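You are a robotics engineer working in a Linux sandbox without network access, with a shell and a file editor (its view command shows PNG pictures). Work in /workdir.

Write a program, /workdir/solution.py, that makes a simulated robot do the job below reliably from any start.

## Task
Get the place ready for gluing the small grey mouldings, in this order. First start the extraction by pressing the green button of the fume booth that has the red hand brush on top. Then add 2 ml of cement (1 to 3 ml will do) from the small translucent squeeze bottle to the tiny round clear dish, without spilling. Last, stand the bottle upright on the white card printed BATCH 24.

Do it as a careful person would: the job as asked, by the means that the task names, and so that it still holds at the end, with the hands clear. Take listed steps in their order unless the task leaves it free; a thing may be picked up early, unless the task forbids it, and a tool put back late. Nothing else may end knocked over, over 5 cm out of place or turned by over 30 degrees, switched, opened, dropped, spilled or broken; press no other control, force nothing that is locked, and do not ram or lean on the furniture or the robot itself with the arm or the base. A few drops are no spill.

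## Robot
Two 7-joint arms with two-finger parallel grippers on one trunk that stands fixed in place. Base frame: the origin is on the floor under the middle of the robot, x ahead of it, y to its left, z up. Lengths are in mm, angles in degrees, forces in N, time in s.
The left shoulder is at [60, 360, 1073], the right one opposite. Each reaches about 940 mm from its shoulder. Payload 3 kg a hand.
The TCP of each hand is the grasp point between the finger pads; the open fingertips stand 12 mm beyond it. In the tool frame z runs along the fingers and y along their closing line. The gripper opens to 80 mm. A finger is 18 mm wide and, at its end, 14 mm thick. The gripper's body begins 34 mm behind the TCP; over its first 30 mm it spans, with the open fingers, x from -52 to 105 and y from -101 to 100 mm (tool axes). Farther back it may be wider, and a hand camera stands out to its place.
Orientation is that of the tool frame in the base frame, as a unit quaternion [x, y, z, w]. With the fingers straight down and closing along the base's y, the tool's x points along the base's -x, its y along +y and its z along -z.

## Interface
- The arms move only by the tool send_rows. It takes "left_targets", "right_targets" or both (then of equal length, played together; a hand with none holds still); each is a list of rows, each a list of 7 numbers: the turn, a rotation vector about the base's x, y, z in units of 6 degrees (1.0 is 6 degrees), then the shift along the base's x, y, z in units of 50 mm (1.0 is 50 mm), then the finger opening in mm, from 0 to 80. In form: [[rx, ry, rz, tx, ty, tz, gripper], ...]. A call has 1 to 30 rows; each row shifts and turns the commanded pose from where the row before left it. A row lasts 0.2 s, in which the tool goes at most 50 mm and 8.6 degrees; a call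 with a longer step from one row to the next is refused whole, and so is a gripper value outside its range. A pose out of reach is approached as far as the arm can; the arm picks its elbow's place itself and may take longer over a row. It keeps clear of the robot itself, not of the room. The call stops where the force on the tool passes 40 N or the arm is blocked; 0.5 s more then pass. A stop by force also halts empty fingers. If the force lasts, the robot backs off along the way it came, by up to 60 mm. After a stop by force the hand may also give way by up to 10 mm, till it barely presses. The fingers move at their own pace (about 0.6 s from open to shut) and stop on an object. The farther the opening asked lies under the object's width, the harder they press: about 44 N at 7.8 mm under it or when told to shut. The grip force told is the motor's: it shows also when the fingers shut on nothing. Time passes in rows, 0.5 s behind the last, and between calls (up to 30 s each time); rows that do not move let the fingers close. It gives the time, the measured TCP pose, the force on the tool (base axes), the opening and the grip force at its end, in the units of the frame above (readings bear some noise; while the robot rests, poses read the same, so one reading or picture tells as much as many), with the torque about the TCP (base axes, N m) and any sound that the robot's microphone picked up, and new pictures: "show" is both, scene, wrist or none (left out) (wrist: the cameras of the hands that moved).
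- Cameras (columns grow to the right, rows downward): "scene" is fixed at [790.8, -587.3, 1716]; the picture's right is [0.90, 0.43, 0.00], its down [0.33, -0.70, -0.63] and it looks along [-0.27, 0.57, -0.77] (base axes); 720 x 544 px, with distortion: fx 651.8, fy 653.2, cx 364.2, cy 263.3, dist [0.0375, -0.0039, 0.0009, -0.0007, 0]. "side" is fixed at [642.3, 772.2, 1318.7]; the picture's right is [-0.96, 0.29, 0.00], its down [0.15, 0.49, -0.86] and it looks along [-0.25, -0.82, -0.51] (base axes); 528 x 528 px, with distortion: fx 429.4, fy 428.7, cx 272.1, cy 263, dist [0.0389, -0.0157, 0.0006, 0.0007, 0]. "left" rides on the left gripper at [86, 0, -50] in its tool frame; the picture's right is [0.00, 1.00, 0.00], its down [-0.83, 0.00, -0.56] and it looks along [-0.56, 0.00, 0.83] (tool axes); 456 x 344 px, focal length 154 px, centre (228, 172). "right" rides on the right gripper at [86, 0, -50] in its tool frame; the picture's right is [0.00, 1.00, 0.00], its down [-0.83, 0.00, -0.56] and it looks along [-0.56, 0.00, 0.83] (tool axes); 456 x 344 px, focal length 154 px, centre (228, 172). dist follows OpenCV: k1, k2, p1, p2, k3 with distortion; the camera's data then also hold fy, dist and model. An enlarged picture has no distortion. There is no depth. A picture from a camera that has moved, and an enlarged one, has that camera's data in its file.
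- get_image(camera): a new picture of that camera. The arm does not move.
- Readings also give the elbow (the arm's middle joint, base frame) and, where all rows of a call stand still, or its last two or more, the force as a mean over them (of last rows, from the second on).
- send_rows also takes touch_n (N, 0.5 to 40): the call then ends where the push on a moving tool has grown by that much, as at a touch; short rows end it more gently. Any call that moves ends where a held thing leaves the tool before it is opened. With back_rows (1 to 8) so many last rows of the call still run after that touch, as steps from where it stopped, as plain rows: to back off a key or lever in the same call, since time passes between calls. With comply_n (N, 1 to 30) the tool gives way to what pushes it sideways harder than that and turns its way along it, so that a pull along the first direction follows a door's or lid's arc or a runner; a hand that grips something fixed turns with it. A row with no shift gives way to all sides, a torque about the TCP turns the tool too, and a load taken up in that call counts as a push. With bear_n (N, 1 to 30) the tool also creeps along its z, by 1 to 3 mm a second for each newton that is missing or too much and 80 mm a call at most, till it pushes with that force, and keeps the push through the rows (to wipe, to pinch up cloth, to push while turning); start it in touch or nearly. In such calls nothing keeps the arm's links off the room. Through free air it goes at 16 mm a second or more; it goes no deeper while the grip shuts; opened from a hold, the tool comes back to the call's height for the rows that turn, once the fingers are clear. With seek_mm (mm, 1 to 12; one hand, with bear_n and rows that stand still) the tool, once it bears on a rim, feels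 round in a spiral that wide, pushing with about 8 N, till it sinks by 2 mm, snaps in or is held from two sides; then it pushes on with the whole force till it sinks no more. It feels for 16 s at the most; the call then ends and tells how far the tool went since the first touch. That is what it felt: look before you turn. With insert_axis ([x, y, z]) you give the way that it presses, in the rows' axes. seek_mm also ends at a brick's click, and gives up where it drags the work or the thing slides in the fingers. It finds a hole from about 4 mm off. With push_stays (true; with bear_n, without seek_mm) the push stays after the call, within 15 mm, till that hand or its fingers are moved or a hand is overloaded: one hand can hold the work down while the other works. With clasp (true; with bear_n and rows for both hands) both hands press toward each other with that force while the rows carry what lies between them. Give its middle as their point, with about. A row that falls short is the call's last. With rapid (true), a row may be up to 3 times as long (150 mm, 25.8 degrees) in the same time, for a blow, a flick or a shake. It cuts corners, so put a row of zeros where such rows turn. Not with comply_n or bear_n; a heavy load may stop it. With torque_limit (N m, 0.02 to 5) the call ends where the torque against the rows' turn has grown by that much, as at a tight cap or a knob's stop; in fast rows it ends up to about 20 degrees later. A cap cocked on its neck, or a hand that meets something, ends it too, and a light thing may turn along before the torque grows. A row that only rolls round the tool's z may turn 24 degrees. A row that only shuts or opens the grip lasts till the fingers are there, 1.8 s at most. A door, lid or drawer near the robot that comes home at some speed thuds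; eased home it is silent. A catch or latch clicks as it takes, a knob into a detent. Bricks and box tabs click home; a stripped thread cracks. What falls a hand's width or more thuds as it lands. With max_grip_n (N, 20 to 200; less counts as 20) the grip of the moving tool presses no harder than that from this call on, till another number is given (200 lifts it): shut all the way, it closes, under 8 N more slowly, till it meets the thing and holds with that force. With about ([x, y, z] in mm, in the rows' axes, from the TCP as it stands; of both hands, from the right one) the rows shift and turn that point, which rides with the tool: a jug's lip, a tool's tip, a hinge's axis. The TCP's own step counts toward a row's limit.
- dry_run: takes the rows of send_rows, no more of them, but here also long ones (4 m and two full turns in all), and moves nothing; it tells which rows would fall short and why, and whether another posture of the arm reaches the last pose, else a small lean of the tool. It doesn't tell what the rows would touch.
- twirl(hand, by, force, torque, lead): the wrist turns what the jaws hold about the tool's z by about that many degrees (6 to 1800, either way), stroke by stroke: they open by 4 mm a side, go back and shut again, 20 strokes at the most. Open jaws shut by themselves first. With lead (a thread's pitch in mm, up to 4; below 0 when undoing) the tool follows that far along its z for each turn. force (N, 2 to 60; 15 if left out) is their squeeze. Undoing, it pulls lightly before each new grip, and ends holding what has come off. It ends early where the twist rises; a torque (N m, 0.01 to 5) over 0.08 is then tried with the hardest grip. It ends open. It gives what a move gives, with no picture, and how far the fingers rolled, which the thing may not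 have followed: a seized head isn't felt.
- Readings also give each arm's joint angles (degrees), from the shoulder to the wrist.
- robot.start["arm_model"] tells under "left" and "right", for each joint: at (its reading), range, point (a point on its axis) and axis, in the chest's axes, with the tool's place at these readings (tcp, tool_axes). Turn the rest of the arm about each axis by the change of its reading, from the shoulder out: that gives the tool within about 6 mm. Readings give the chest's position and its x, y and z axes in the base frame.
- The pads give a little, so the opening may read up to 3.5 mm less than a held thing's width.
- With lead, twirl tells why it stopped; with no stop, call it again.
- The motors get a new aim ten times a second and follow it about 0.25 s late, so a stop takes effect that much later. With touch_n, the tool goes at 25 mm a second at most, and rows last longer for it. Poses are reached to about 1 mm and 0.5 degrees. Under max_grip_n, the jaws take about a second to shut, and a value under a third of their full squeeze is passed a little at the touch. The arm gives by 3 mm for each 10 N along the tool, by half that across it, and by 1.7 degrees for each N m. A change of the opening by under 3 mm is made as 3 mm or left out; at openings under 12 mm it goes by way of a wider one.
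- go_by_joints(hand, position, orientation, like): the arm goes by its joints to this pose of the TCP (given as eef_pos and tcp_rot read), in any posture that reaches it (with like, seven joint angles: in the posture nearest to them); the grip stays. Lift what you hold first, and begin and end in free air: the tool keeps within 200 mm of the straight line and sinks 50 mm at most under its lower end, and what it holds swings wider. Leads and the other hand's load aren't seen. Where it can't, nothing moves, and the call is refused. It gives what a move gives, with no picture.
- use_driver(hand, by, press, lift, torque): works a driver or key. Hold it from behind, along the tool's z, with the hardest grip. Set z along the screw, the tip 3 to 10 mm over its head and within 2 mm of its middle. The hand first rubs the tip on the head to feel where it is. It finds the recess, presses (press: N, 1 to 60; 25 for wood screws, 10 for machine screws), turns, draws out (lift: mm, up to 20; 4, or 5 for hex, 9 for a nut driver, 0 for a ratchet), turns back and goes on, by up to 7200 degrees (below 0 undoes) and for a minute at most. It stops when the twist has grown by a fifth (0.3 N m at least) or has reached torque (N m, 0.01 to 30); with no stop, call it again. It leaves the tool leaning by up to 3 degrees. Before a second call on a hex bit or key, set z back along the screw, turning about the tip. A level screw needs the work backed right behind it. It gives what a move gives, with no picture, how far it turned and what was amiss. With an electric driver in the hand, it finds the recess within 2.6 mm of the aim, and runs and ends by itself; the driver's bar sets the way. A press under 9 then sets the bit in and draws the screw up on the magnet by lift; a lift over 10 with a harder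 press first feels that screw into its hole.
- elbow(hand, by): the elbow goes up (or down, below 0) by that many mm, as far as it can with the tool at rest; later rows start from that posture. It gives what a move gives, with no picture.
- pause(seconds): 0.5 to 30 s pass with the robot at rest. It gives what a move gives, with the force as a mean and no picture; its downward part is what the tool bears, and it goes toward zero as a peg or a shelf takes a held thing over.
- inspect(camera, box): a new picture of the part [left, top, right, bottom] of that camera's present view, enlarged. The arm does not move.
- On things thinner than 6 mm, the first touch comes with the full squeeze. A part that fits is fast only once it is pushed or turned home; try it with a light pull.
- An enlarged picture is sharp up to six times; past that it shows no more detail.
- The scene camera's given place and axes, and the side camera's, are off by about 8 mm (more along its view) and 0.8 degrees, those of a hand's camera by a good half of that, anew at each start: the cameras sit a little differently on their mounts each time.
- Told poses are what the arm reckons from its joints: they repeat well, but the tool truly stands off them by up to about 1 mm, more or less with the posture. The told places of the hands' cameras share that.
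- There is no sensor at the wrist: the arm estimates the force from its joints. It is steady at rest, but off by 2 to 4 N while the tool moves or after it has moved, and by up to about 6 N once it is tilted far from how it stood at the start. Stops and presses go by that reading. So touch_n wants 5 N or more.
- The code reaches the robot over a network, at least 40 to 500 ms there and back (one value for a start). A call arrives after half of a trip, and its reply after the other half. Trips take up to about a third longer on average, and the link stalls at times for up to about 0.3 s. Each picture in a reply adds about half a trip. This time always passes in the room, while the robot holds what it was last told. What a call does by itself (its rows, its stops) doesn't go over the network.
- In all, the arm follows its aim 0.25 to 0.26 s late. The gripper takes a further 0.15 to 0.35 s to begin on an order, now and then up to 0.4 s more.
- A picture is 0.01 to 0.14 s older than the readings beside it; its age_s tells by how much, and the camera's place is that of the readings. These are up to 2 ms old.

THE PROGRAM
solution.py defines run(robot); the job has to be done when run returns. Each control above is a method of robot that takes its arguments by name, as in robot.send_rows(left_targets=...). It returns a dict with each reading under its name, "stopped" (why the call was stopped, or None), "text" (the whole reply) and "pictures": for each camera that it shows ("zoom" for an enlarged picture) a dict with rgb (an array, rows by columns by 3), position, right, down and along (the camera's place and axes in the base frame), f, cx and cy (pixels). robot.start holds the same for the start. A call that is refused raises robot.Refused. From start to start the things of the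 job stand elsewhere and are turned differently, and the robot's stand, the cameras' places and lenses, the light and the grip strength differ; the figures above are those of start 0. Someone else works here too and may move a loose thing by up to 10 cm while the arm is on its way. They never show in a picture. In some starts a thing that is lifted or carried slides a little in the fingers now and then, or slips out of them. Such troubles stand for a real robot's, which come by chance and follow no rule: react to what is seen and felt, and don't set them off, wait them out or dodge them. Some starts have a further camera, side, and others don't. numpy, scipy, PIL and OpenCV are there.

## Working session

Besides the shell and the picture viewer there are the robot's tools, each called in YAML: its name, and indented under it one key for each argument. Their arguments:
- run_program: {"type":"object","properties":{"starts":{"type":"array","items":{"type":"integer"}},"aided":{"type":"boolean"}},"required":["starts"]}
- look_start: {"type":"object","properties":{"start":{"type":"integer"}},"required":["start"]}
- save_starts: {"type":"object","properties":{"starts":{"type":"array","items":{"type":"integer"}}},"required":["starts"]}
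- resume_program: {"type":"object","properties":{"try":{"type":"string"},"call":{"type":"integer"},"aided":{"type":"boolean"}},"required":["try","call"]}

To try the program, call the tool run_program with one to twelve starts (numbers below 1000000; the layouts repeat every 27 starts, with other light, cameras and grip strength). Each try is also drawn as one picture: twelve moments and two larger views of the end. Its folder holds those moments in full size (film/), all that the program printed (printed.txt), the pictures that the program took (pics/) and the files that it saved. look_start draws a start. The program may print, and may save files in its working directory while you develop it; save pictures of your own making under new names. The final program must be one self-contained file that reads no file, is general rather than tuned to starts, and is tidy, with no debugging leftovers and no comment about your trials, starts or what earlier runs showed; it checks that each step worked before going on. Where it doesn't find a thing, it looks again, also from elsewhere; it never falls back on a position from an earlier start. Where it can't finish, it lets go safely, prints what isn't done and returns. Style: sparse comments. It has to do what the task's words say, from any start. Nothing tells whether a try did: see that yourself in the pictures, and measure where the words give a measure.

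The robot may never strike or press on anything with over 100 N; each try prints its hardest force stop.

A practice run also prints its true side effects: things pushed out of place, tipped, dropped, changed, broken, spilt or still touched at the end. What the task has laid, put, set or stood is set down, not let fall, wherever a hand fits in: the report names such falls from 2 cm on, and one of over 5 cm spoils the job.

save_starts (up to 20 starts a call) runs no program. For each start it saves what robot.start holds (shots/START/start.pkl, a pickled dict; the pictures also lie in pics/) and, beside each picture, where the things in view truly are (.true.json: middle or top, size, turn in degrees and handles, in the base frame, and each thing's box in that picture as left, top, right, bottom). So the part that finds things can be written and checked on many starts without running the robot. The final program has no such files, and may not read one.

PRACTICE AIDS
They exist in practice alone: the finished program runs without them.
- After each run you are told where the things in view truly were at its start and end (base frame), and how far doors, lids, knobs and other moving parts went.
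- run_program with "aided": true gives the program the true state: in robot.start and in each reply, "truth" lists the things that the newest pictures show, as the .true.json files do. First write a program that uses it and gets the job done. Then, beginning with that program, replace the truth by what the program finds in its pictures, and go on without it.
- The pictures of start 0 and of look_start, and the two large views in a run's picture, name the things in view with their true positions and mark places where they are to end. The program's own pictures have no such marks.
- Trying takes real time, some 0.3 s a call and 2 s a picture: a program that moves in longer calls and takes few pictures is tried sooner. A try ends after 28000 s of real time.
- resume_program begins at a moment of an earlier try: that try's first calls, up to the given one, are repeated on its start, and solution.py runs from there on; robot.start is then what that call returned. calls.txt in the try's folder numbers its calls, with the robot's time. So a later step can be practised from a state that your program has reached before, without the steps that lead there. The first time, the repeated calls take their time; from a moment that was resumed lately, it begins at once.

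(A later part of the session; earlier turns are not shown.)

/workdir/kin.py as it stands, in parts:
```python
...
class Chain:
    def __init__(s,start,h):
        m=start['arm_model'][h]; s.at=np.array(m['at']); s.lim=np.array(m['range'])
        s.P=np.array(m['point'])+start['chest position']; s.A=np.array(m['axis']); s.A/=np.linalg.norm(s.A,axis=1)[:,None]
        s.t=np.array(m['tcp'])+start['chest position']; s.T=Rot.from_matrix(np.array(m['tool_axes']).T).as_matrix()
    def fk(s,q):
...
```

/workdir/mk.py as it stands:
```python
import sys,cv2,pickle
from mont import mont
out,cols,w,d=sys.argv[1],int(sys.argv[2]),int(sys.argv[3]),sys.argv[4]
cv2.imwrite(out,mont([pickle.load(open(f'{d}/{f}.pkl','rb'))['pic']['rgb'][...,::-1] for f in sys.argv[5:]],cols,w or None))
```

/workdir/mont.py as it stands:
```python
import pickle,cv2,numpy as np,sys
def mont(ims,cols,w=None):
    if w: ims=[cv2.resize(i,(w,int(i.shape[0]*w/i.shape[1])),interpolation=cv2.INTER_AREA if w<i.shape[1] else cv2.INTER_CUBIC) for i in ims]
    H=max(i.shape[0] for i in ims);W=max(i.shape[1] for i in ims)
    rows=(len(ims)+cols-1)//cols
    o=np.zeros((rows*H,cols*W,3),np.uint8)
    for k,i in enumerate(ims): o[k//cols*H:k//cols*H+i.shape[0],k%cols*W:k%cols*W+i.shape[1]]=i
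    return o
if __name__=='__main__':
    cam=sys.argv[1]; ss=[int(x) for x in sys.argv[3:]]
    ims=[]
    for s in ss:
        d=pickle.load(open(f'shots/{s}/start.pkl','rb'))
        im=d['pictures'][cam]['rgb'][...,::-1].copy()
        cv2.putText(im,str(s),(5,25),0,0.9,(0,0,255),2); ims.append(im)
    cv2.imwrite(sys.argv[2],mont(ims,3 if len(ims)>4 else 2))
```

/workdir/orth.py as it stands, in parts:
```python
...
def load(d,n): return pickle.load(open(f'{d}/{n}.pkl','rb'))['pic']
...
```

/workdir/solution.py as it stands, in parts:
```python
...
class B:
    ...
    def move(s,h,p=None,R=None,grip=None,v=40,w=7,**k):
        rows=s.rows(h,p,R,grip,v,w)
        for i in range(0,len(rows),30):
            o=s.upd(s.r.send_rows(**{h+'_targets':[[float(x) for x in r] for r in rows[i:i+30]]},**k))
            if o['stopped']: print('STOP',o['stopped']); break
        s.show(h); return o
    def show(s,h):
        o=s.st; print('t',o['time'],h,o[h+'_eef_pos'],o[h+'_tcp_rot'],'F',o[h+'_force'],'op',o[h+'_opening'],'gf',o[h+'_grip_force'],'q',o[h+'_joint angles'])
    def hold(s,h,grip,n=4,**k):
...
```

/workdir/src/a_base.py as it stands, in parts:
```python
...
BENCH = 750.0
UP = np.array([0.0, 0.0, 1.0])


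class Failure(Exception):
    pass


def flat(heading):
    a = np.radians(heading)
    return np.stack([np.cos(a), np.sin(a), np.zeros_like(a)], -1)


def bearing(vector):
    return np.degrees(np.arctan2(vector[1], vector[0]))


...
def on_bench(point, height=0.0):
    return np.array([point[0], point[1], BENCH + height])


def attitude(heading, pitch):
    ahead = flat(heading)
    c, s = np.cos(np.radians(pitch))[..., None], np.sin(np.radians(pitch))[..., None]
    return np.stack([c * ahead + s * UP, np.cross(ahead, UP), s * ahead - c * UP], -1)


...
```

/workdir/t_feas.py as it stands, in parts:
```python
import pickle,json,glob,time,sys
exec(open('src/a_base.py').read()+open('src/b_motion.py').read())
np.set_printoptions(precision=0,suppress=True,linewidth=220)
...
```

View /workdir/view/a.png

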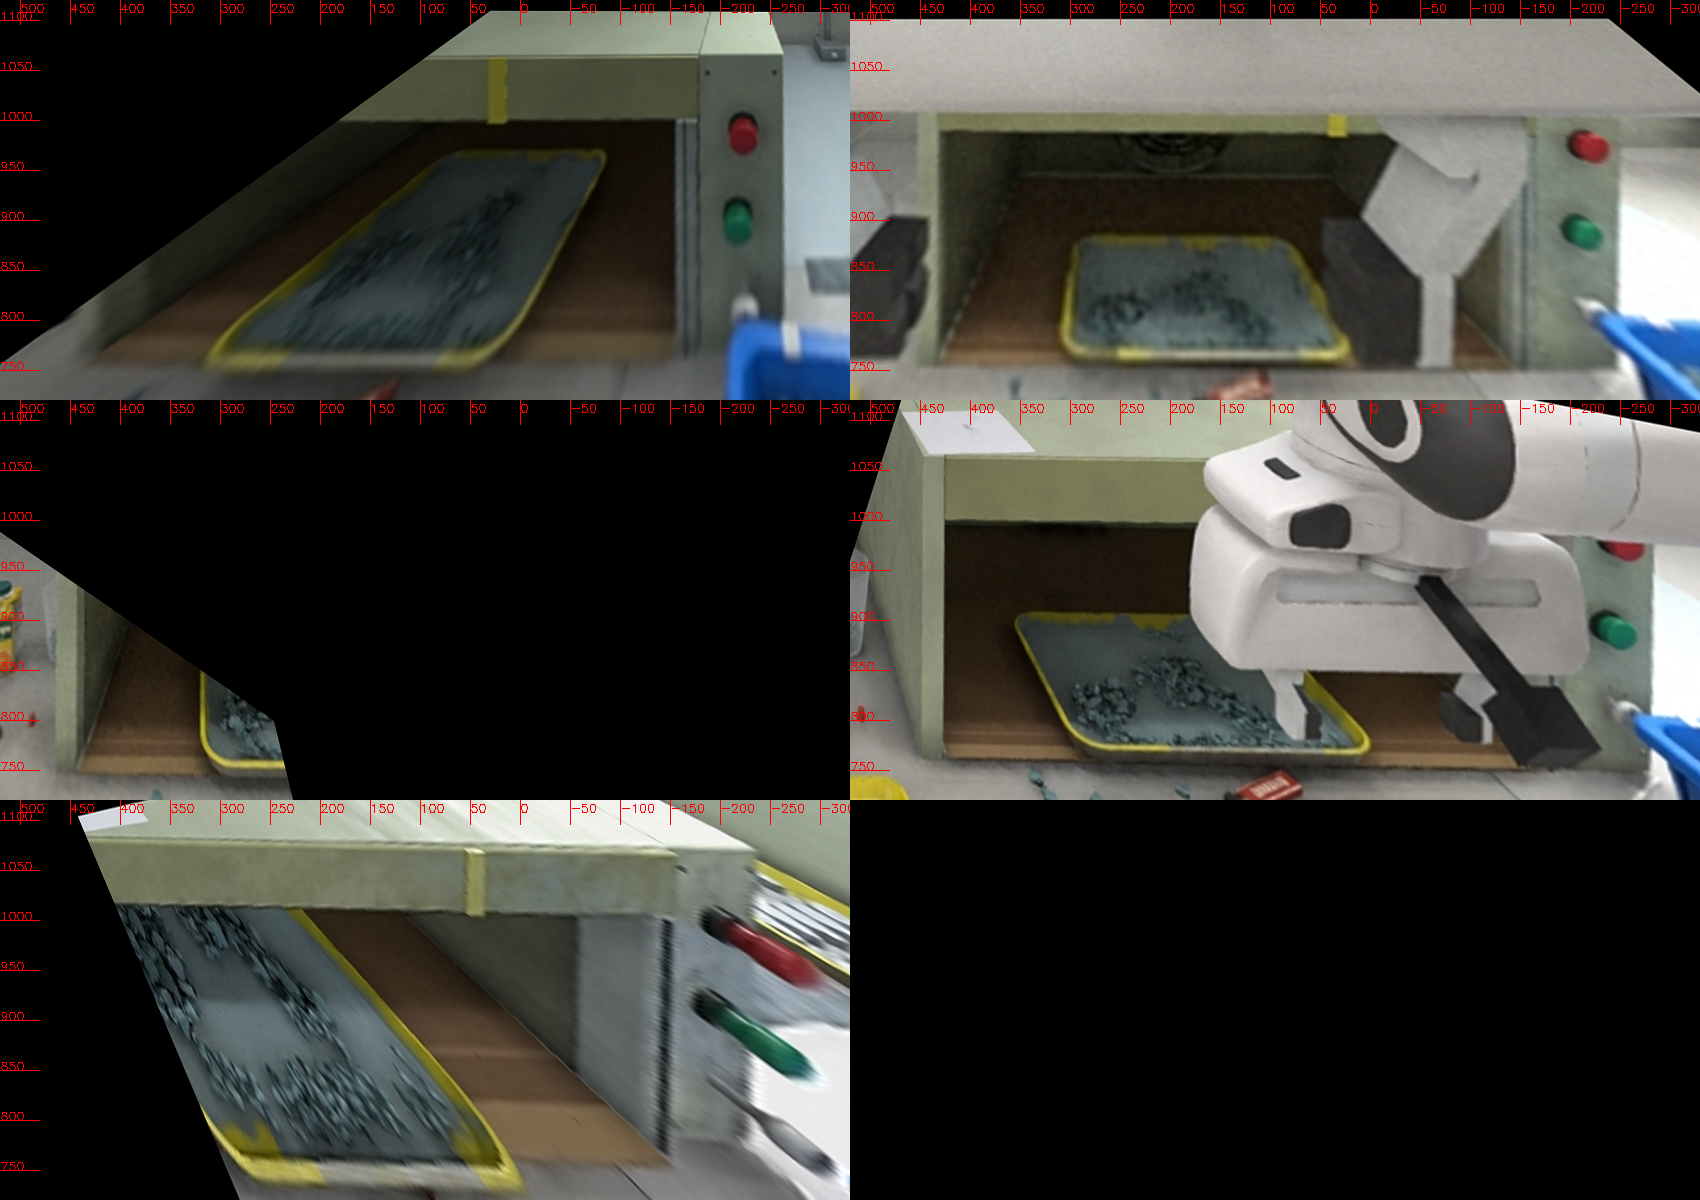

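```bash
cd /workdir
ls runs/005_start2 runs/012_start2 runs/013_start2 runs/009_start5 | tr '\n' ' '; python mk.py view/a.png 3 0 runs/005_start2 pre at lift; python - <<'E'
import cv2,pickle,glob,numpy as np
a=cv2.imread('/workdir/view/a.png'); a=cv2.resize(a,None,fx=1.4,fy=1.4,interpolation=cv2.INTER_CUBIC)
fs=sorted(glob.glob('/workdir/runs/013_start2/m*.pkl'))[:3]
b=np.hstack([pickle.load(open(f,'rb'))['pic']['rgb'][...,::-1] for f in fs])
o=np.zeros((a.shape[0]+b.shape[0],a.shape[1],3),np.uint8); o[:a.shape[0]]=a; o[a.shape[0]:,:b.shape[1]]=b
cv2.imwrite('/workdir/view/a.png',o)
E
```

```text
runs/005_start2: at.pkl calls.txt film film.png lift.pkl pics pre.pkl printed.txt side_at.pkl side_lift.pkl solution.py  runs/009_start5: calls.txt film film.png pics printed.txt solution.py  runs/012_start2: calls.txt film film.png pics printed.txt solution.py z00.pkl z01.pkl z02.pkl z03.pkl z04.pkl z05.pkl z06.pkl z07.pkl z08.pkl z09.pkl z10.pkl z11.pkl z12.pkl z13.pkl z14.pkl z15.pkl  runs/013_start2: calls.txt film film.png m00.pkl m01.pkl m02.pkl m03.pkl m04.pkl m05.pkl m06.pkl m07.pkl pics printed.txt solution.py 
```

View /workdir/view/a.png

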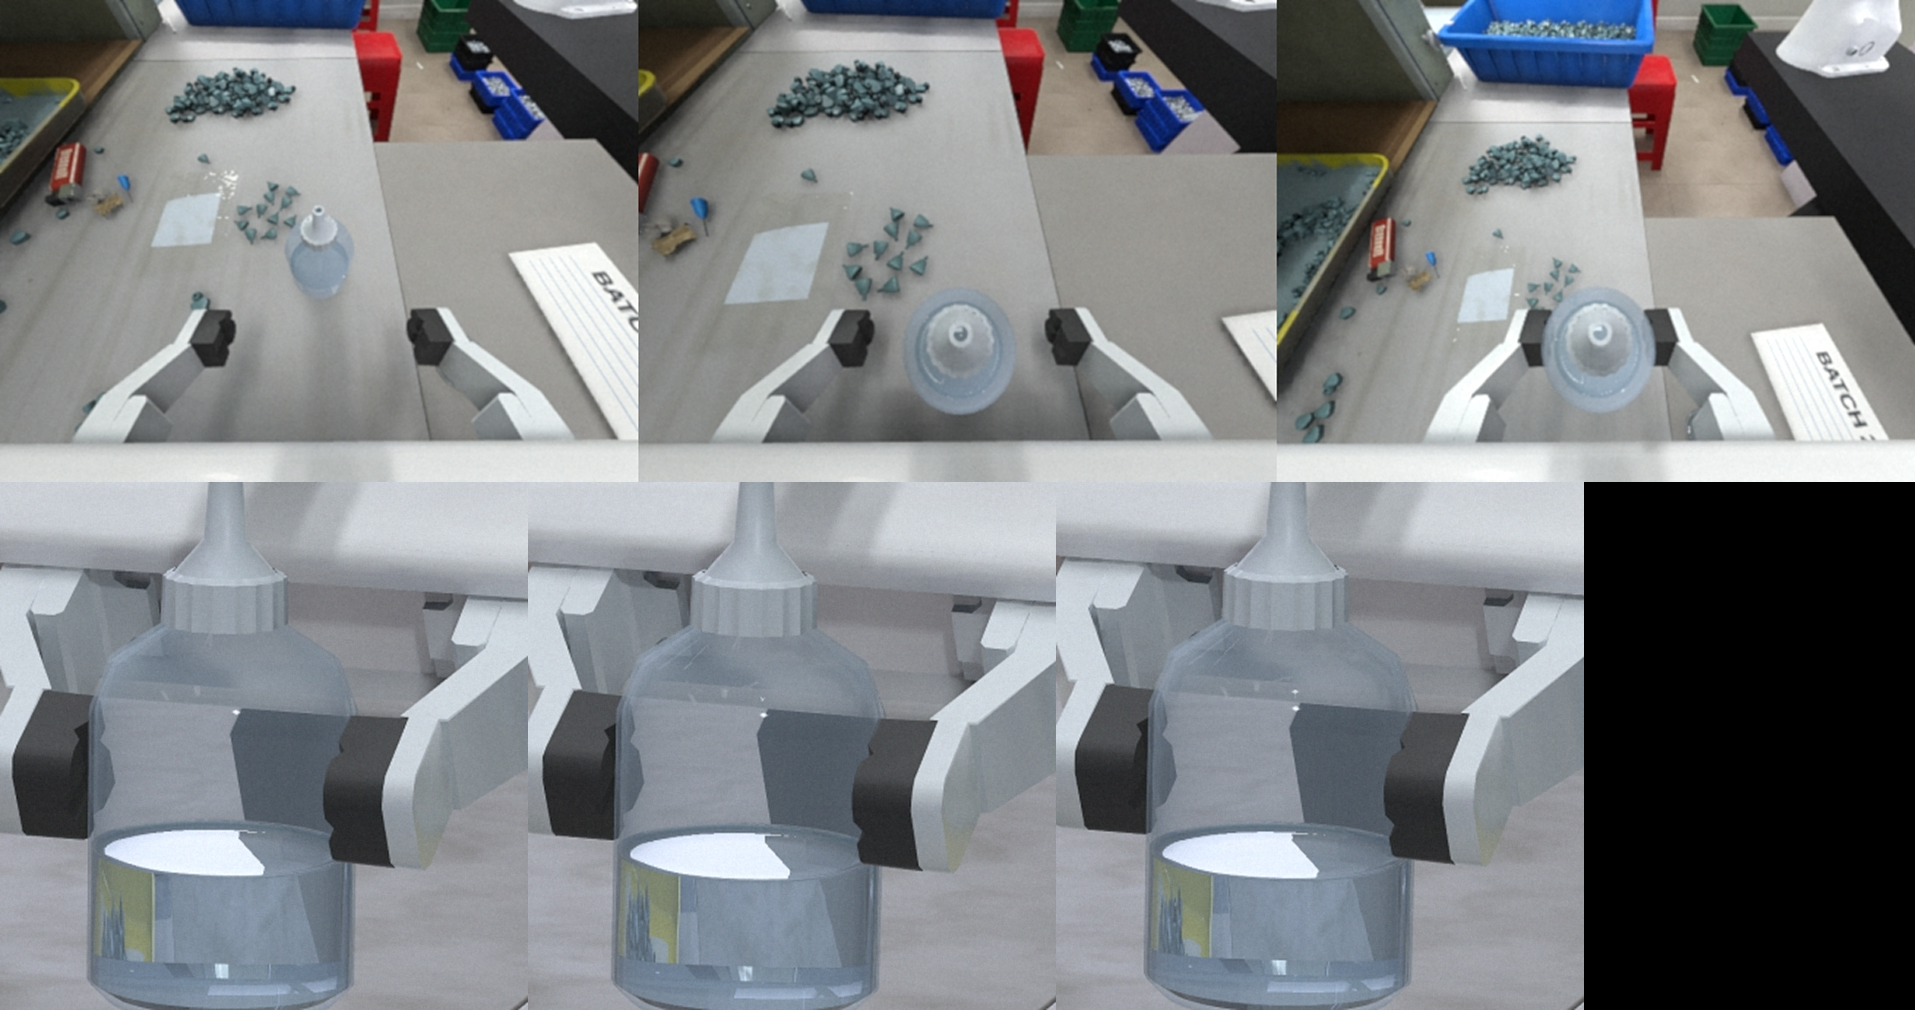

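```bash
cd /workdir
python - <<'E'
s=open('src/a_base.py').read()
s=s.replace('''class Failure(Exception):
    pass
''','''class Failure(Exception):
    pass


class Slipped(Failure):
    pass
''')
open('src/a_base.py','w').write(s)
E
cat > src/b_motion.py <<'E'


class Chain:
    """Kinematics of one arm, for many postures at once."""

    def __init__(self, start, side):
        model = start["arm_model"][side]
        chest, axes = np.array(start["chest position"]), np.array(start["chest axes"])
        self.zero = np.array(model["at"])
        self.limits = np.array(model["range"])
        self.points = np.array(model["point"]) @ axes + chest
        self.axes = np.array(model["axis"]) @ axes
        self.tcp = np.array(model["tcp"]) @ axes + chest
        self.tool = Rotation.from_matrix((np.array(model["tool_axes"]) @ axes).T).as_matrix()

    def forward(self, joints):
        turn, shift = np.tile(np.eye(3), (len(joints), 1, 1)), 0.0
        points, axes = [], []
        for point, axis, angle in zip(self.points, self.axes, np.radians(joints - self.zero).T):
            points.append(turn @ point + shift)
            axes.append(turn @ axis)
            turn = turn @ Rotation.from_rotvec(np.outer(angle, axis)).as_matrix()
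            shift = points[-1] - turn @ point
        return turn @ self.tcp + shift, turn @ self.tool, np.stack(points, 1), np.stack(axes, 1)

    def track(self, joints, poses):
        """Least-motion step to the poses; gives the joints, their places and the miss in mm."""
        wanted = attitude(poses[:, 3], poses[:, 4])
        for _ in range(3):
            tcp, tool, points, axes = self.forward(joints)
            twist = Rotation.from_matrix(wanted @ tool.transpose(0, 2, 1)).as_rotvec()
            miss = np.hstack([(poses[:, :3] - tcp) / 300, twist])
            jac = np.concatenate([np.cross(axes, tcp[:, None] - points) / 300, axes], 2)
            push = np.linalg.solve(jac.transpose(0, 2, 1) @ jac + 1e-4 * np.eye(6), miss[..., None])
            joints = joints + np.degrees(jac @ push)[..., 0]
        return joints, points, 300 * np.linalg.norm(miss, axis=1)


class Obstacles:
    """What stands about, as footprints with a top and a bottom height over the bench."""
    CELL, CORNER, SHAPE = 3.0, np.array([-300.0, -1200.0]), (530, 800)

    def __init__(self):
        self.layers = {}
        self.cells = np.moveaxis(np.indices(self.SHAPE), 0, -1) * self.CELL + self.CORNER

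    def put(self, name, mask, top, bottom=-BENCH):
        self.layers.pop(name, None)
        if mask.any():
            self.layers[name] = (ndimage.distance_transform_edt(~mask) * self.CELL, top, bottom)

    def disc(self, centre, radius):
        return np.linalg.norm(self.cells - centre[:2], axis=-1) <= radius

    def clearance(self, points, radii, skip=()):
        """Least gap to anything; heights are known better than outlines, so they count threefold."""
        index = np.rint((points[..., :2] - self.CORNER) / self.CELL).astype(int)
        i, j = np.moveaxis(np.clip(index, 0, np.array(self.SHAPE) - 1), -1, 0)
        height = points[..., 2] - BENCH
        free = 3 * (height - radii)
        for name, (distance, top, bottom) in self.layers.items():
            if name not in skip:
                over = np.maximum(height - top, bottom - height)
                apart = np.hypot(distance[i, j], np.maximum(over, 0))
                free = np.minimum(free, np.maximum(apart - radii, 3 * (over - radii)))
        return free.min(-1)


# Outline of the hand in tool axes, as balls (x, y, z, radius).
HAND = np.array(
    [(x, y, z, 0) for x in (-10, 10) for y in (-56, -34, 34, 56) for z in (12, -15)]
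    + [(x, y, z, 0) for x in (-32, 32) for y in range(-100, 101, 25) for z in (-36, -70, -100)]
    + [(x, y, z, 0) for x, z in ((-52, -43), (-52, -75), (101, -53), (112, -72), (78, -42))
       for y in (-24, -8, 8, 24)]
    + [(-72, y, -110, 0) for y in (-60, -30, 0, 30, 60)]
    + [(0, 0, z, 52) for z in (-140, -180, -215)], float)


class Link:
    """The robot, with its latest readings."""

    def __init__(self, robot):
        self.robot, self.state = robot, dict(robot.start)

    def call(self, control, **arguments):
        try:
            reply = getattr(self.robot, control)(**arguments)
        except self.robot.Refused as refusal:
            raise Failure(f"the robot refused a call ({refusal})") from None
        self.state.update(reply)
        return reply


class Arm:
    def __init__(self, link, side, obstacles):
        self.link, self.side, self.obstacles = link, side, obstacles
        self.chain = Chain(link.robot.start, side)
        self.shoulder = self.chain.points[0]
        self.opening = 80.0

    def read(self, name):
        return np.array(self.link.state[f"{self.side}_{name}"], float)

    @property
    def tool(self):
        return Rotation.from_quat(self.read("tcp_rot")).as_matrix()

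    @property
    def pose(self):
        x, y, z = self.tool.T
        return pose(self.read("eef_pos"), bearing([-y[1], y[0]]), np.degrees(np.arctan2(x[2], -z[2])))

    def rate(self, routes, load=(), skip=(), skip_from=0):
        """Worst margin on each route: degrees to a joint's limit, or mm to an obstacle."""
        balls = np.vstack([HAND, *load])
        joints = np.tile(self.read("joint angles"), (len(routes), 1))
        worst = np.full(len(routes), GOOD_MARGIN)
        along = np.linspace(0, 1, 5)[:, None]
        low, high = self.chain.limits.T
        at = np.tile(self.pose, (len(routes), 1))
        for leg, goal in enumerate(routes.transpose(1, 0, 2)):
            ignored = skip if leg >= skip_from else ()
            steps = int(np.max(np.abs(goal - at) / [15, 15, 15, 6, 6])) + 1
            for share in np.arange(1, steps + 1) / steps:
                live = worst > 0
                if not live.any():
                    return worst
                now = (at + share * (goal - at))[live]
                moved, points, miss = self.chain.track(joints[live], now)
                hand = now[:, None, :3] + balls[:, :3] @ attitude(now[:, 3], now[:, 4]).transpose(0, 2, 1)
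                forearm = points[:, None, 4] * (1 - along) + points[:, None, 3] * along
                worst[live] = np.min([
                    worst[live], 30 - 10 * miss, 40 - np.abs(moved - joints[live]).max(1),
                    np.minimum(moved - low, high - moved).min(1),
                    self.obstacles.clearance(hand, balls[:, 3], ignored),
                    self.obstacles.clearance(forearm, 72.0, ignored)], 0)
                joints[live] = moved
            at = goal
        return worst

    def choose(self, plans, bonus=0.0, leads=None, load=(), skip=()):
        """The best of the plans (lists of poses) as (its index, the way there, its poses)."""
        here, routes, indices = self.pose, [], []
        for index, plan in enumerate(np.array(plans, float)):
            for turns in (-720, -360, 0, 360, 720):
                turned = plan + [0, 0, 0, turns, 0]
                if abs(turned[0, 3] - here[3]) <= 270:
                    for lead in (leads or self.free_leads)(here, turned[0]):
                        routes.append([*lead, *turned])
                        indices.append(index)
        routes, count = np.array(routes), len(lead)
        margins = self.rate(routes, load, skip, count + 1)
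        steps = np.abs(np.diff(routes, axis=1, prepend=np.tile(here, (len(routes), 1, 1))))
        effort = (steps / [150, 150, 150, 60, 60]).sum((1, 2))
        merit = margins - 0.6 * effort + np.broadcast_to(bonus, len(plans))[indices]
        best = np.argmax(np.where(margins > LEAST_MARGIN, merit, -np.inf))
        if margins[best] <= LEAST_MARGIN:
            raise Failure("no safe way for the arm was found")
        return indices[best], routes[best, :count + 1], routes[best, count + 1:]

    def free_leads(self, start, goal):
        """Ways for an empty hand: straight, over the top, or by way of an easy posture."""
        def raised(p, z, pitch):
            return pose([p[0], p[1], max(p[2], z)], p[3], pitch)
        middle = (start + goal) / 2
        easy = pose(on_bench(self.shoulder, 330) + 420 * flat(bearing(middle[:3] - self.shoulder)), middle[3], 0)
        return [[start, start, goal],
                [raised(start, BENCH + 200, start[4]), raised(middle, BENCH + 200, middle[4]),
                 raised(goal, BENCH + 200, goal[4])],
                [raised(start, BENCH + 200, start[4]), raised(middle, BENCH + 280, 0),
                 raised(goal, BENCH + 200, goal[4])],
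                [raised(start, BENCH + 200, start[4]), easy, raised(goal, BENCH + 200, goal[4])]]

    def reach(self, poses, **options):
        """Go to the best one of the poses, and give its index."""
        index, way, _ = self.choose([[p] for p in poses], **options)
        self.go(way)
        return index

    def send(self, rows, **options):
        rows = [[*map(float, row), float(self.opening)] for row in rows]
        reply = self.link.call("send_rows", **{f"{self.side}_targets": rows}, **options)
        if "left the tool" in (reply["stopped"] or ""):
            raise Slipped("the bottle slipped out of the fingers")
        if reply["stopped"] and "touch_n" not in options:
            raise Failure(f"the arm was stopped ({reply['stopped']})")
        return reply

    def go(self, route, step=40.0, turn=7.0, **options):
        """Follow the poses, at so many mm and degrees a row at most."""
        at, path = self.pose, []
        route = np.array(route, float)
        route[:, 3] -= 360 * round((route[0, 3] - at[3]) / 360)
        for goal in route:
            count = int(np.ceil(max(np.linalg.norm((goal - at)[:3]) / step, np.hypot(*(goal - at)[3:]) / turn) - 0.01))
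            path += [at + (goal - at) * k / count for k in range(1, count + 1)]
            at = goal
        path = np.array(path or [at])
        for part in np.array_split(path, -(-len(path) // 30)):
            tools = np.concatenate([self.tool[None], attitude(part[:, 3], part[:, 4])])
            turns = Rotation.from_matrix(tools[1:] @ tools[:-1].transpose(0, 2, 1)).as_rotvec(degrees=True)
            shifts = np.diff(part[:, :3], axis=0, prepend=self.read("eef_pos")[None])
            reply = self.send(np.hstack([turns / 6, shifts / 50]), **options)
            if reply["stopped"]:
                break
            twist = np.degrees(Rotation.from_matrix(self.tool @ tools[-1].T).magnitude())
            if np.linalg.norm(self.read("eef_pos") - part[-1, :3]) > 7 or twist > 3:
                raise Failure("the arm fell short of its aim")
        return reply

    def fingers(self, opening, rows=4, **options):
        self.opening = opening
        self.send(np.zeros((rows, 6)), **options)
        return float(self.read("grip_force"))
E
python - <<'E'
s=open('/workdir/src/a_base.py').read()
s=s.replace("UP = np.array([0.0, 0.0, 1.0])\n","UP = np.array([0.0, 0.0, 1.0])\nGOOD_MARGIN, LEAST_MARGIN = 20.0, 4.0\n")
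open('/workdir/src/a_base.py','w').write(s)
E
cat > src/c_camera.py <<'E'


class View:
    """A hand camera's picture, with the camera's corrected place and axes."""

    def __init__(self, picture, position, axes):
        self.rgb, self.position, self.axes = picture["rgb"], position, axes
        self.f, self.centre = picture["f"], np.array([picture["cx"], picture["cy"]]) - 0.5

    def project(self, points):
        local = (points - self.position) @ self.axes.T
        return self.centre + self.f * local[..., :2] / np.maximum(local[..., 2:], 1e-3)

    def ray(self, pixels):
        local = (np.asarray(pixels, float) - self.centre) / self.f
        ray = local @ self.axes[:2] + self.axes[2]
        return ray / np.linalg.norm(ray, axis=-1, keepdims=True)

    def hit(self, pixels, z):
        ray = self.ray(pixels)
        return self.position + ray * (z - self.position[2]) / ray[..., 2:]

    def sample(self, points):
        """The colours at a grid of points, and which of them are in view and clear of the hand."""
        pixels = self.project(points).astype(np.float32)
        colours = cv2.remap(self.rgb, pixels[..., 0], pixels[..., 1], cv2.INTER_CUBIC, borderMode=cv2.BORDER_REPLICATE)
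        across, down = np.moveaxis((pixels - self.centre) / self.f, -1, 0)
        inside = np.all((pixels > 0) & (pixels < np.array(self.rgb.shape[1::-1]) - 1), -1)
        return colours, inside & ((down < 0.25) | ((np.abs(across) < 0.28) & (down < 0.85)))


class Camera:
    def __init__(self, arm):
        self.arm = arm
        self.whole = arm.link.robot.start["pictures"][arm.side]
        self.offset = (self.whole["position"] - arm.read("eef_pos")) @ arm.tool
        self.axes = np.array([self.whole[k] for k in ("right", "down", "along")]) @ arm.tool

    def view(self, picture):
        return View(picture, self.arm.read("eef_pos") + self.arm.tool @ self.offset, self.axes @ self.arm.tool.T)

    def look(self, points=None):
        """A picture: the whole view, or the part round the points, enlarged."""
        side = self.arm.side
        if points is None:
            return self.view(self.arm.link.call("get_image", camera=side)["pictures"][side])
        size = np.array(self.whole["rgb"].shape[1::-1])
        pixels = np.clip(self.view(self.whole).project(np.asarray(points)), 0, size)
        low, high = pixels.min(0), pixels.max(0)
        half = size / 2 * np.clip(np.max((high - low) / size), 1 / 6, 1)
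        middle = np.clip((low + high) / 2, half, size - half)
        box = [int(round(v)) for v in (*(middle - half), *(middle + half))]
        return self.view(self.arm.link.call("inspect", camera=side, box=box)["pictures"]["zoom"])

    def stance(self, target, distance, heading, pitch, lean=17.0):
        """The pose that has the target that far from the camera, so many degrees off the tool's z."""
        sight = attitude(heading, pitch - lean)[:, 2]
        return pose(target - distance * sight - attitude(heading, pitch) @ self.offset, heading, pitch)


def around(centre, reach, low=0.0, high=0.0):
    """Points that bound an upright cylinder on the bench."""
    ring = on_bench(centre) + reach * flat(np.arange(0.0, 360.0, 30.0))
    return np.vstack([ring + low * UP, ring + high * UP])
E
cat > dev.py <<'E'


import pickle as _pk
np.set_printoptions(precision=1, suppress=True, linewidth=200)
TRUTH = {}
_call = Link.call
def _note(reply):
    T = reply.get('truth') or []
    for t in (T['things'] if isinstance(T, dict) else T): TRUTH[t['name']] = t
def _call2(self, control, **a):
    r = _call(self, control, **a); _note(r); return r
Link.call = _call2
def thing(k):
    for n, t in TRUTH.items():
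        if k in n: return t
_N = [0]
def keep(name, view, arm=None, **more):
    _N[0] += 1
    d = dict(rgb=view.rgb, position=view.position, axes=view.axes, f=view.f, centre=view.centre, truth={k: thing(k) for k in ('green start button of the left', 'bottle', 'dish', 'card')}, **more)
    if arm: d.update(tcp=arm.read('eef_pos'), tool=arm.tool, opening=float(arm.read('opening')), side=arm.side)
    _pk.dump(d, open(f'{_N[0]:02d}_{name}.pkl', 'wb'))
E
cat > x1.py <<'E'
def run(robot):
    _note(robot.start)
    link=Link(robot); ob=Obstacles(); arms={s:Arm(link,s,ob) for s in('left','right')}; cams={s:Camera(arms[s]) for s in arms}
    for s,a in arms.items():
        a.reach([pose([400,450*np.sign(a.shoulder[1]),1200],180,0)])
        c=cams[s]; pads=a.read('eef_pos')+np.array([[0,-75,0],[0,75,0]])@a.tool.T
        keep('pads'+s,c.look(pads),a)
        print(s,'strength',a.fingers(0,6)); a.fingers(80)
    a=arms['right']; c=cams['right']
    for turn in (0,-55):
        a.reach([pose([400,-450,1220],180+turn,-35)]); keep('search',c.look(),a)
    t=thing('green start button of the left'); bt=np.array(t['handles'][0]); u=np.array(t['axis']); v=np.cross(UP,u); yaw=bearing(u)
    a.reach([pose([400,-450,1220],180+bearing(bt-[400,-450,0])+10,-35)]); keep('facing',c.look(),a)
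    keep('buttons',c.look([bt+UP*150,bt-UP*60]),a)
    keep('top',c.look([bt+u*i+v*j+UP*180 for i in(0,450) for j in(0,660)]),a)
    a.reach([pose([400,-450,1200],180,0)])
    A=(ob.cells-bt[:2])@u[:2]; B=(ob.cells-bt[:2])@v[:2]
    ob.put('booth',(A>8)&(B>-50)&(B<665),315)
    C=on_bench(bt-u*300+v*450); side='left' if C[1]>-20 else 'right'; a=arms[side]; c=cams[side]
    for k,(h,p) in enumerate([(180,10),(100,40),(260,40)]):
        a.reach([c.stance(C,460,yaw+h+d,p) for d in(0,-15,15)],bonus=[2,0,0]); print(a.pose,a.read('joint angles'))
        for i in(-1,1):
            for j in(-1,1):
                m=C+u*i*150+v*j*150
                keep(f'survey{k}',c.look([m+u*x+v*y for x in(-155,155) for y in(-155,155)]),a)
    dish=on_bench(thing('dish')['centre'])
    for hs,p in(((90,120,150),25),((270,240,210),40)):
        a.reach([c.stance(dish,200,yaw+h,p) for h in hs]); keep('dish',c.look(around(dish,35)),a)
        keep('pads',c.look(a.read('eef_pos')+np.array([[0,-75,0],[0,75,0]])@a.tool.T),a)
E
cat > build.py <<'E'
import sys,glob
s=''.join(open(f).read() for f in sorted(glob.glob('src/*.py')))
for f in sys.argv[1:]: s+='\n\n'+open(f).read()
open('solution.py','w').write(s); compile(s,'solution.py','exec')
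E
python build.py dev.py x1.py
```

```text
(no output)
```

run_program:
  starts: [7,14]
  aided: true

```text
start 7: the program crashed; ended at 40 s after 27 calls; force stops 0; side effects: none; picture: runs/016_start7/film.png
truly, at the start (base frame, mm): green start button of the left fume booth middle [411.0, -783.0, 898.0], slid to -0.0 (shut 0.0, open 4.0); squeeze bottle of plastic cement middle [536.0, -177.0, 791.0], turned -142.0 degrees; clear cement dish middle [388.0, -242.0, 753.0], turned 122.0 degrees; batch card middle [482.0, 11.0, 751.0], turned 17.0 degrees; red stop button of the left fume booth middle [407.0, -787.0, 985.0], slid to -0.0 (shut 0.0, open 4.0); black-headed moulding middle [425.0, -548.0, 754.0], turned -105.0 degrees; black-headed moulding middle [441.0, -557.0, 754.0], turned -15.0 degrees; black-headed moulding middle [410.0, -548.0, 754.0], turned -125.0 degrees; black-headed moulding middle [477.0, -491.0, 754.0], turned -5.0 degrees; black-headed moulding middle [465.0, -559.0, 754.0], turned -75.0 degrees; black-headed moulding middle [393.0, -516.0, 754.0], turned -175.0 degrees; black-headed moulding middle [482.0, -552.0, 754.0], turned -60.0 degrees; black-headed moulding middle [495.0, -511.0, 754.0], turned -55.0 degrees; black-headed moulding middle [394.0, -495.0, 754.0], turned 125.0 degrees; black-headed moulding middle [465.0, -470.0, 754.0], turned 115.0 degrees; black-headed moulding middle [389.0, -537.0, 754.0], turned 35.0 degrees
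truly, at the end (base frame, mm): green start button of the left fume booth middle [411.0, -783.0, 898.0], slid to -0.0 (shut 0.0, open 4.0); squeeze bottle of plastic cement middle [536.0, -177.0, 791.0], turned -142.0 degrees; clear cement dish middle [388.0, -242.0, 753.0], turned 122.0 degrees; batch card middle [482.0, 11.0, 751.0], turned 17.0 degrees; black-headed moulding middle [445.0, -455.0, 754.0], turned 15.0 degrees; black-headed moulding middle [425.0, -449.0, 754.0], turned 65.0 degrees; black-headed moulding middle [405.0, -451.0, 754.0], turned 105.0 degrees; black-headed moulding middle [465.0, -470.0, 754.0], turned 115.0 degrees; black-headed moulding middle [385.0, -462.0, 754.0], turned 155.0 degrees; black-headed moulding middle [390.0, -478.0, 754.0], turned 65.0 degrees; black-headed moulding middle [477.0, -491.0, 754.0], turned -5.0 degrees; black-headed moulding middle [394.0, -495.0, 754.0], turned 125.0 degrees; black-headed moulding middle [393.0, -516.0, 754.0], turned -175.0 degrees; black-headed moulding middle [495.0, -511.0, 754.0], turned -55.0 degrees; black-headed moulding middle [512.0, -505.0, 754.0], turned 15.0 degrees; cone peg middle [537.0, -428.0, 752.0], turned 5.0 degrees
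truly, parts that move: green start button of the left fume booth slides from 0 (shut) to 4 (open) mm: -0 at the start, -0 to -0 on the way, -0 at the end; red stop button of the left fume booth slides from 0 (shut) to 4 (open) mm: -0 at the start, -0 to -0 on the way, -0 at the end
left strength 15.2
right strength 15.9
[ 525.3 -258.  1142.3  134.4   10. ] [-22.6 -13.   29.1 119.5  14.2  78.7  47.5]
[ 438.4 -444.2 1079.3   69.8   40. ] [-38.5 -25.6   8.1 146.5  44.8  74.1  59.8]
Traceback (most recent call last):
  File "solution.py", line 375, in run
    a.reach([c.stance(C,460,yaw+h+d,p) for d in(0,-15,15)],bonus=[2,0,0]); print(a.pose,a.read('joint angles'))
    ~~~~~~~^^^^^^^^^^^^^^^^^^^^^^^^^^^^^^^^^^^^^^^^^^^^^^^^^^^^^^^^^^^^^^
  File "solution.py", line 227, in reach
    index, way, _ = self.choose([[p] for p in poses], **options)
                    ~~~~~~~~~~~^^^^^^^^^^^^^^^^^^^^^^^^^^^^^^^^^
  File "solution.py", line 209, in choose
    raise Failure("no safe way for the arm was found")
<run_path>.Failure: no safe way for the arm was found

start 14: the program ran to its end; ended at 50 s after 38 calls; force stops 0; side effects: none; picture: runs/016_start14/film.png
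truly, at the start (base frame, mm): green start button of the left fume booth middle [844.0, -163.0, 898.0], slid to -0.0 (shut 0.0, open 4.0); squeeze bottle of plastic cement middle [585.0, 164.0, 791.0], turned 124.0 degrees; clear cement dish middle [649.0, 461.0, 753.0], turned 143.0 degrees; batch card middle [388.0, 247.0, 751.0], turned 77.0 degrees; red stop button of the left fume booth middle [844.0, -169.0, 985.0], slid to -0.0 (shut 0.0, open 4.0); big blue parts bin middle [639.0, -257.0, 790.0], turned -95.0 degrees; black-headed moulding middle [654.0, -5.0, 754.0], turned 80.0 degrees; fan speed knob of the left fume booth middle [841.0, -169.0, 820.0], turned to 0.0 degrees (shut 0.0, open 120.0); black-headed moulding middle [642.0, 13.0, 754.0], turned -130.0 degrees; black-headed moulding middle [677.0, 2.0, 754.0], turned -80.0 degrees; black-headed moulding middle [628.0, 29.0, 754.0], turned 170.0 degrees; black-headed moulding middle [614.0, 38.0, 754.0], turned 110.0 degrees; black-headed moulding middle [688.0, 13.0, 754.0], turned -60.0 degrees; black-headed moulding middle [599.0, 45.0, 754.0], turned -160.0 degrees; cone peg middle [586.0, 254.0, 752.0], turned 150.0 degrees; black-headed moulding middle [706.0, 18.0, 754.0], turned 30.0 degrees
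truly, at the end (base frame, mm): green start button of the left fume booth middle [844.0, -163.0, 898.0], slid to -0.0 (shut 0.0, open 4.0); squeeze bottle of plastic cement middle [585.0, 164.0, 791.0], turned 124.0 degrees; clear cement dish middle [649.0, 461.0, 753.0], turned 143.0 degrees; batch card middle [388.0, 247.0, 751.0], turned 77.0 degrees; square yellow-rimmed tray middle [676.0, 663.0, 760.0], turned -87.0 degrees; plain-headed moulding middle [811.0, 401.0, 754.0], turned 30.0 degrees; plain-headed moulding middle [650.0, 327.0, 754.0], turned -65.0 degrees; black-headed moulding middle [830.0, 406.0, 754.0], turned -170.0 degrees; plate moulding middle [794.0, 367.0, 752.0], turned -30.0 degrees; red cap of the cement bottle middle [905.0, 565.0, 756.0], turned -90.0 degrees; mobile phone middle [886.0, 670.0, 754.0], turned -22.0 degrees; plate moulding middle [795.0, 349.0, 752.0], turned 80.0 degrees; plate moulding middle [808.0, 358.0, 752.0], turned -80.0 degrees; plain-headed moulding middle [800.0, 331.0, 754.0], turned 110.0 degrees; cone peg middle [620.0, 271.0, 752.0], turned 10.0 degrees; cone peg middle [606.0, 270.0, 752.0], turned -70.0 degrees
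truly, parts that move: green start button of the left fume booth slides from 0 (shut) to 4 (open) mm: -0 at the start, -0 to -0 on the way, -0 at the end; red stop button of the left fume booth slides from 0 (shut) to 4 (open) mm: -0 at the start, -0 to -0 on the way, -0 at the end; fan speed knob of the left fume booth turns from 0 (shut) to 120 (open) degrees: 0 at the start, 0 to 0 on the way, 0 at the end
left strength 17.8
right strength 16.4
[ 556.4  286.6 1141.3 -179.9   10.1] [  4.3  -4.    3.4 111.1   1.6  83.    7.5]
[ 573.9   78.  1079.2   99.9   39.9] [ 24.7  26.5  17.6  82.1 -31.7 105.  -36.8]
[ 573.7  496.1 1079.7  -99.8   40.1] [-11.6  11.1 -16.2 104.6  33.4  92.4  45.2]
```

```bash
cd /workdir && cat > mk.py <<'E'
import sys,cv2,pickle,glob
from mont import mont
out,cols,w=sys.argv[1],int(sys.argv[2]),int(sys.argv[3])
ims=[]
for f in sys.argv[4:]:
    im=pickle.load(open(f,'rb'))['rgb'][...,::-1].copy()
    cv2.putText(im,f.split('/')[-2][4:].replace('start','')+' '+f.split('/')[-1][:-4],(3,16),0,.55,(0,0,255),2); ims.append(im)
cv2.imwrite(out,mont(ims,cols,w or None))
E
cat mont.py; ls runs/016_start14; python mk.py view/a.png 5 380 runs/016_start14/*.pkl; grep -n -i "grip" runs/016_start14/calls.txt | head -5 | cut -c1-300;  head -12 runs/016_start14/calls.txt | cut -c1-200
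```

```text
import pickle,cv2,numpy as np,sys
def mont(ims,cols,w=None):
    if w: ims=[cv2.resize(i,(w,int(i.shape[0]*w/i.shape[1])),interpolation=cv2.INTER_AREA if w<i.shape[1] else cv2.INTER_CUBIC) for i in ims]
    H=max(i.shape[0] for i in ims);W=max(i.shape[1] for i in ims)
    rows=(len(ims)+cols-1)//cols
    o=np.zeros((rows*H,cols*W,3),np.uint8)
    for k,i in enumerate(ims): o[k//cols*H:k//cols*H+i.shape[0],k%cols*W:k%cols*W+i.shape[1]]=i
    return o
if __name__=='__main__':
    cam=sys.argv[1]; ss=[int(x) for x in sys.argv[3:]]
    ims=[]
    for s in ss:
        d=pickle.load(open(f'shots/{s}/start.pkl','rb'))
        im=d['pictures'][cam]['rgb'][...,::-1].copy()
        cv2.putText(im,str(s),(5,25),0,0.9,(0,0,255),2); ims.append(im)
    cv2.imwrite(sys.argv[2],mont(ims,3 if len(ims)>4 else 2))
01_padsleft.pkl
02_padsright.pkl
03_search.pkl
04_search.pkl
05_facing.pkl
06_buttons.pkl
07_top.pkl
08_survey0.pkl
09_survey0.pkl
10_survey0.pkl
11_survey0.pkl
12_survey1.pkl
13_survey1.pkl
14_survey1.pkl
15_survey1.pkl
16_survey2.pkl
17_survey2.pkl
18_survey2.pkl
19_survey2.pkl
20_dish.pkl
21_pads.pkl
22_dish.pkl
23_pads.pkl
calls.txt
film
film.png
pics
printed.txt
solution.py
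1 1.6 s send_rows
2 1.7 s inspect
3 4.1 s send_rows
4 6.1 s send_rows
5 9.4 s send_rows
6 9.5 s inspect
7 12.6 s send_rows
8 14.8 s send_rows
9 16.4 s send_rows
10 16.5 s get_image
11 19.9 s send_rows
12 20.0 s get_image
```

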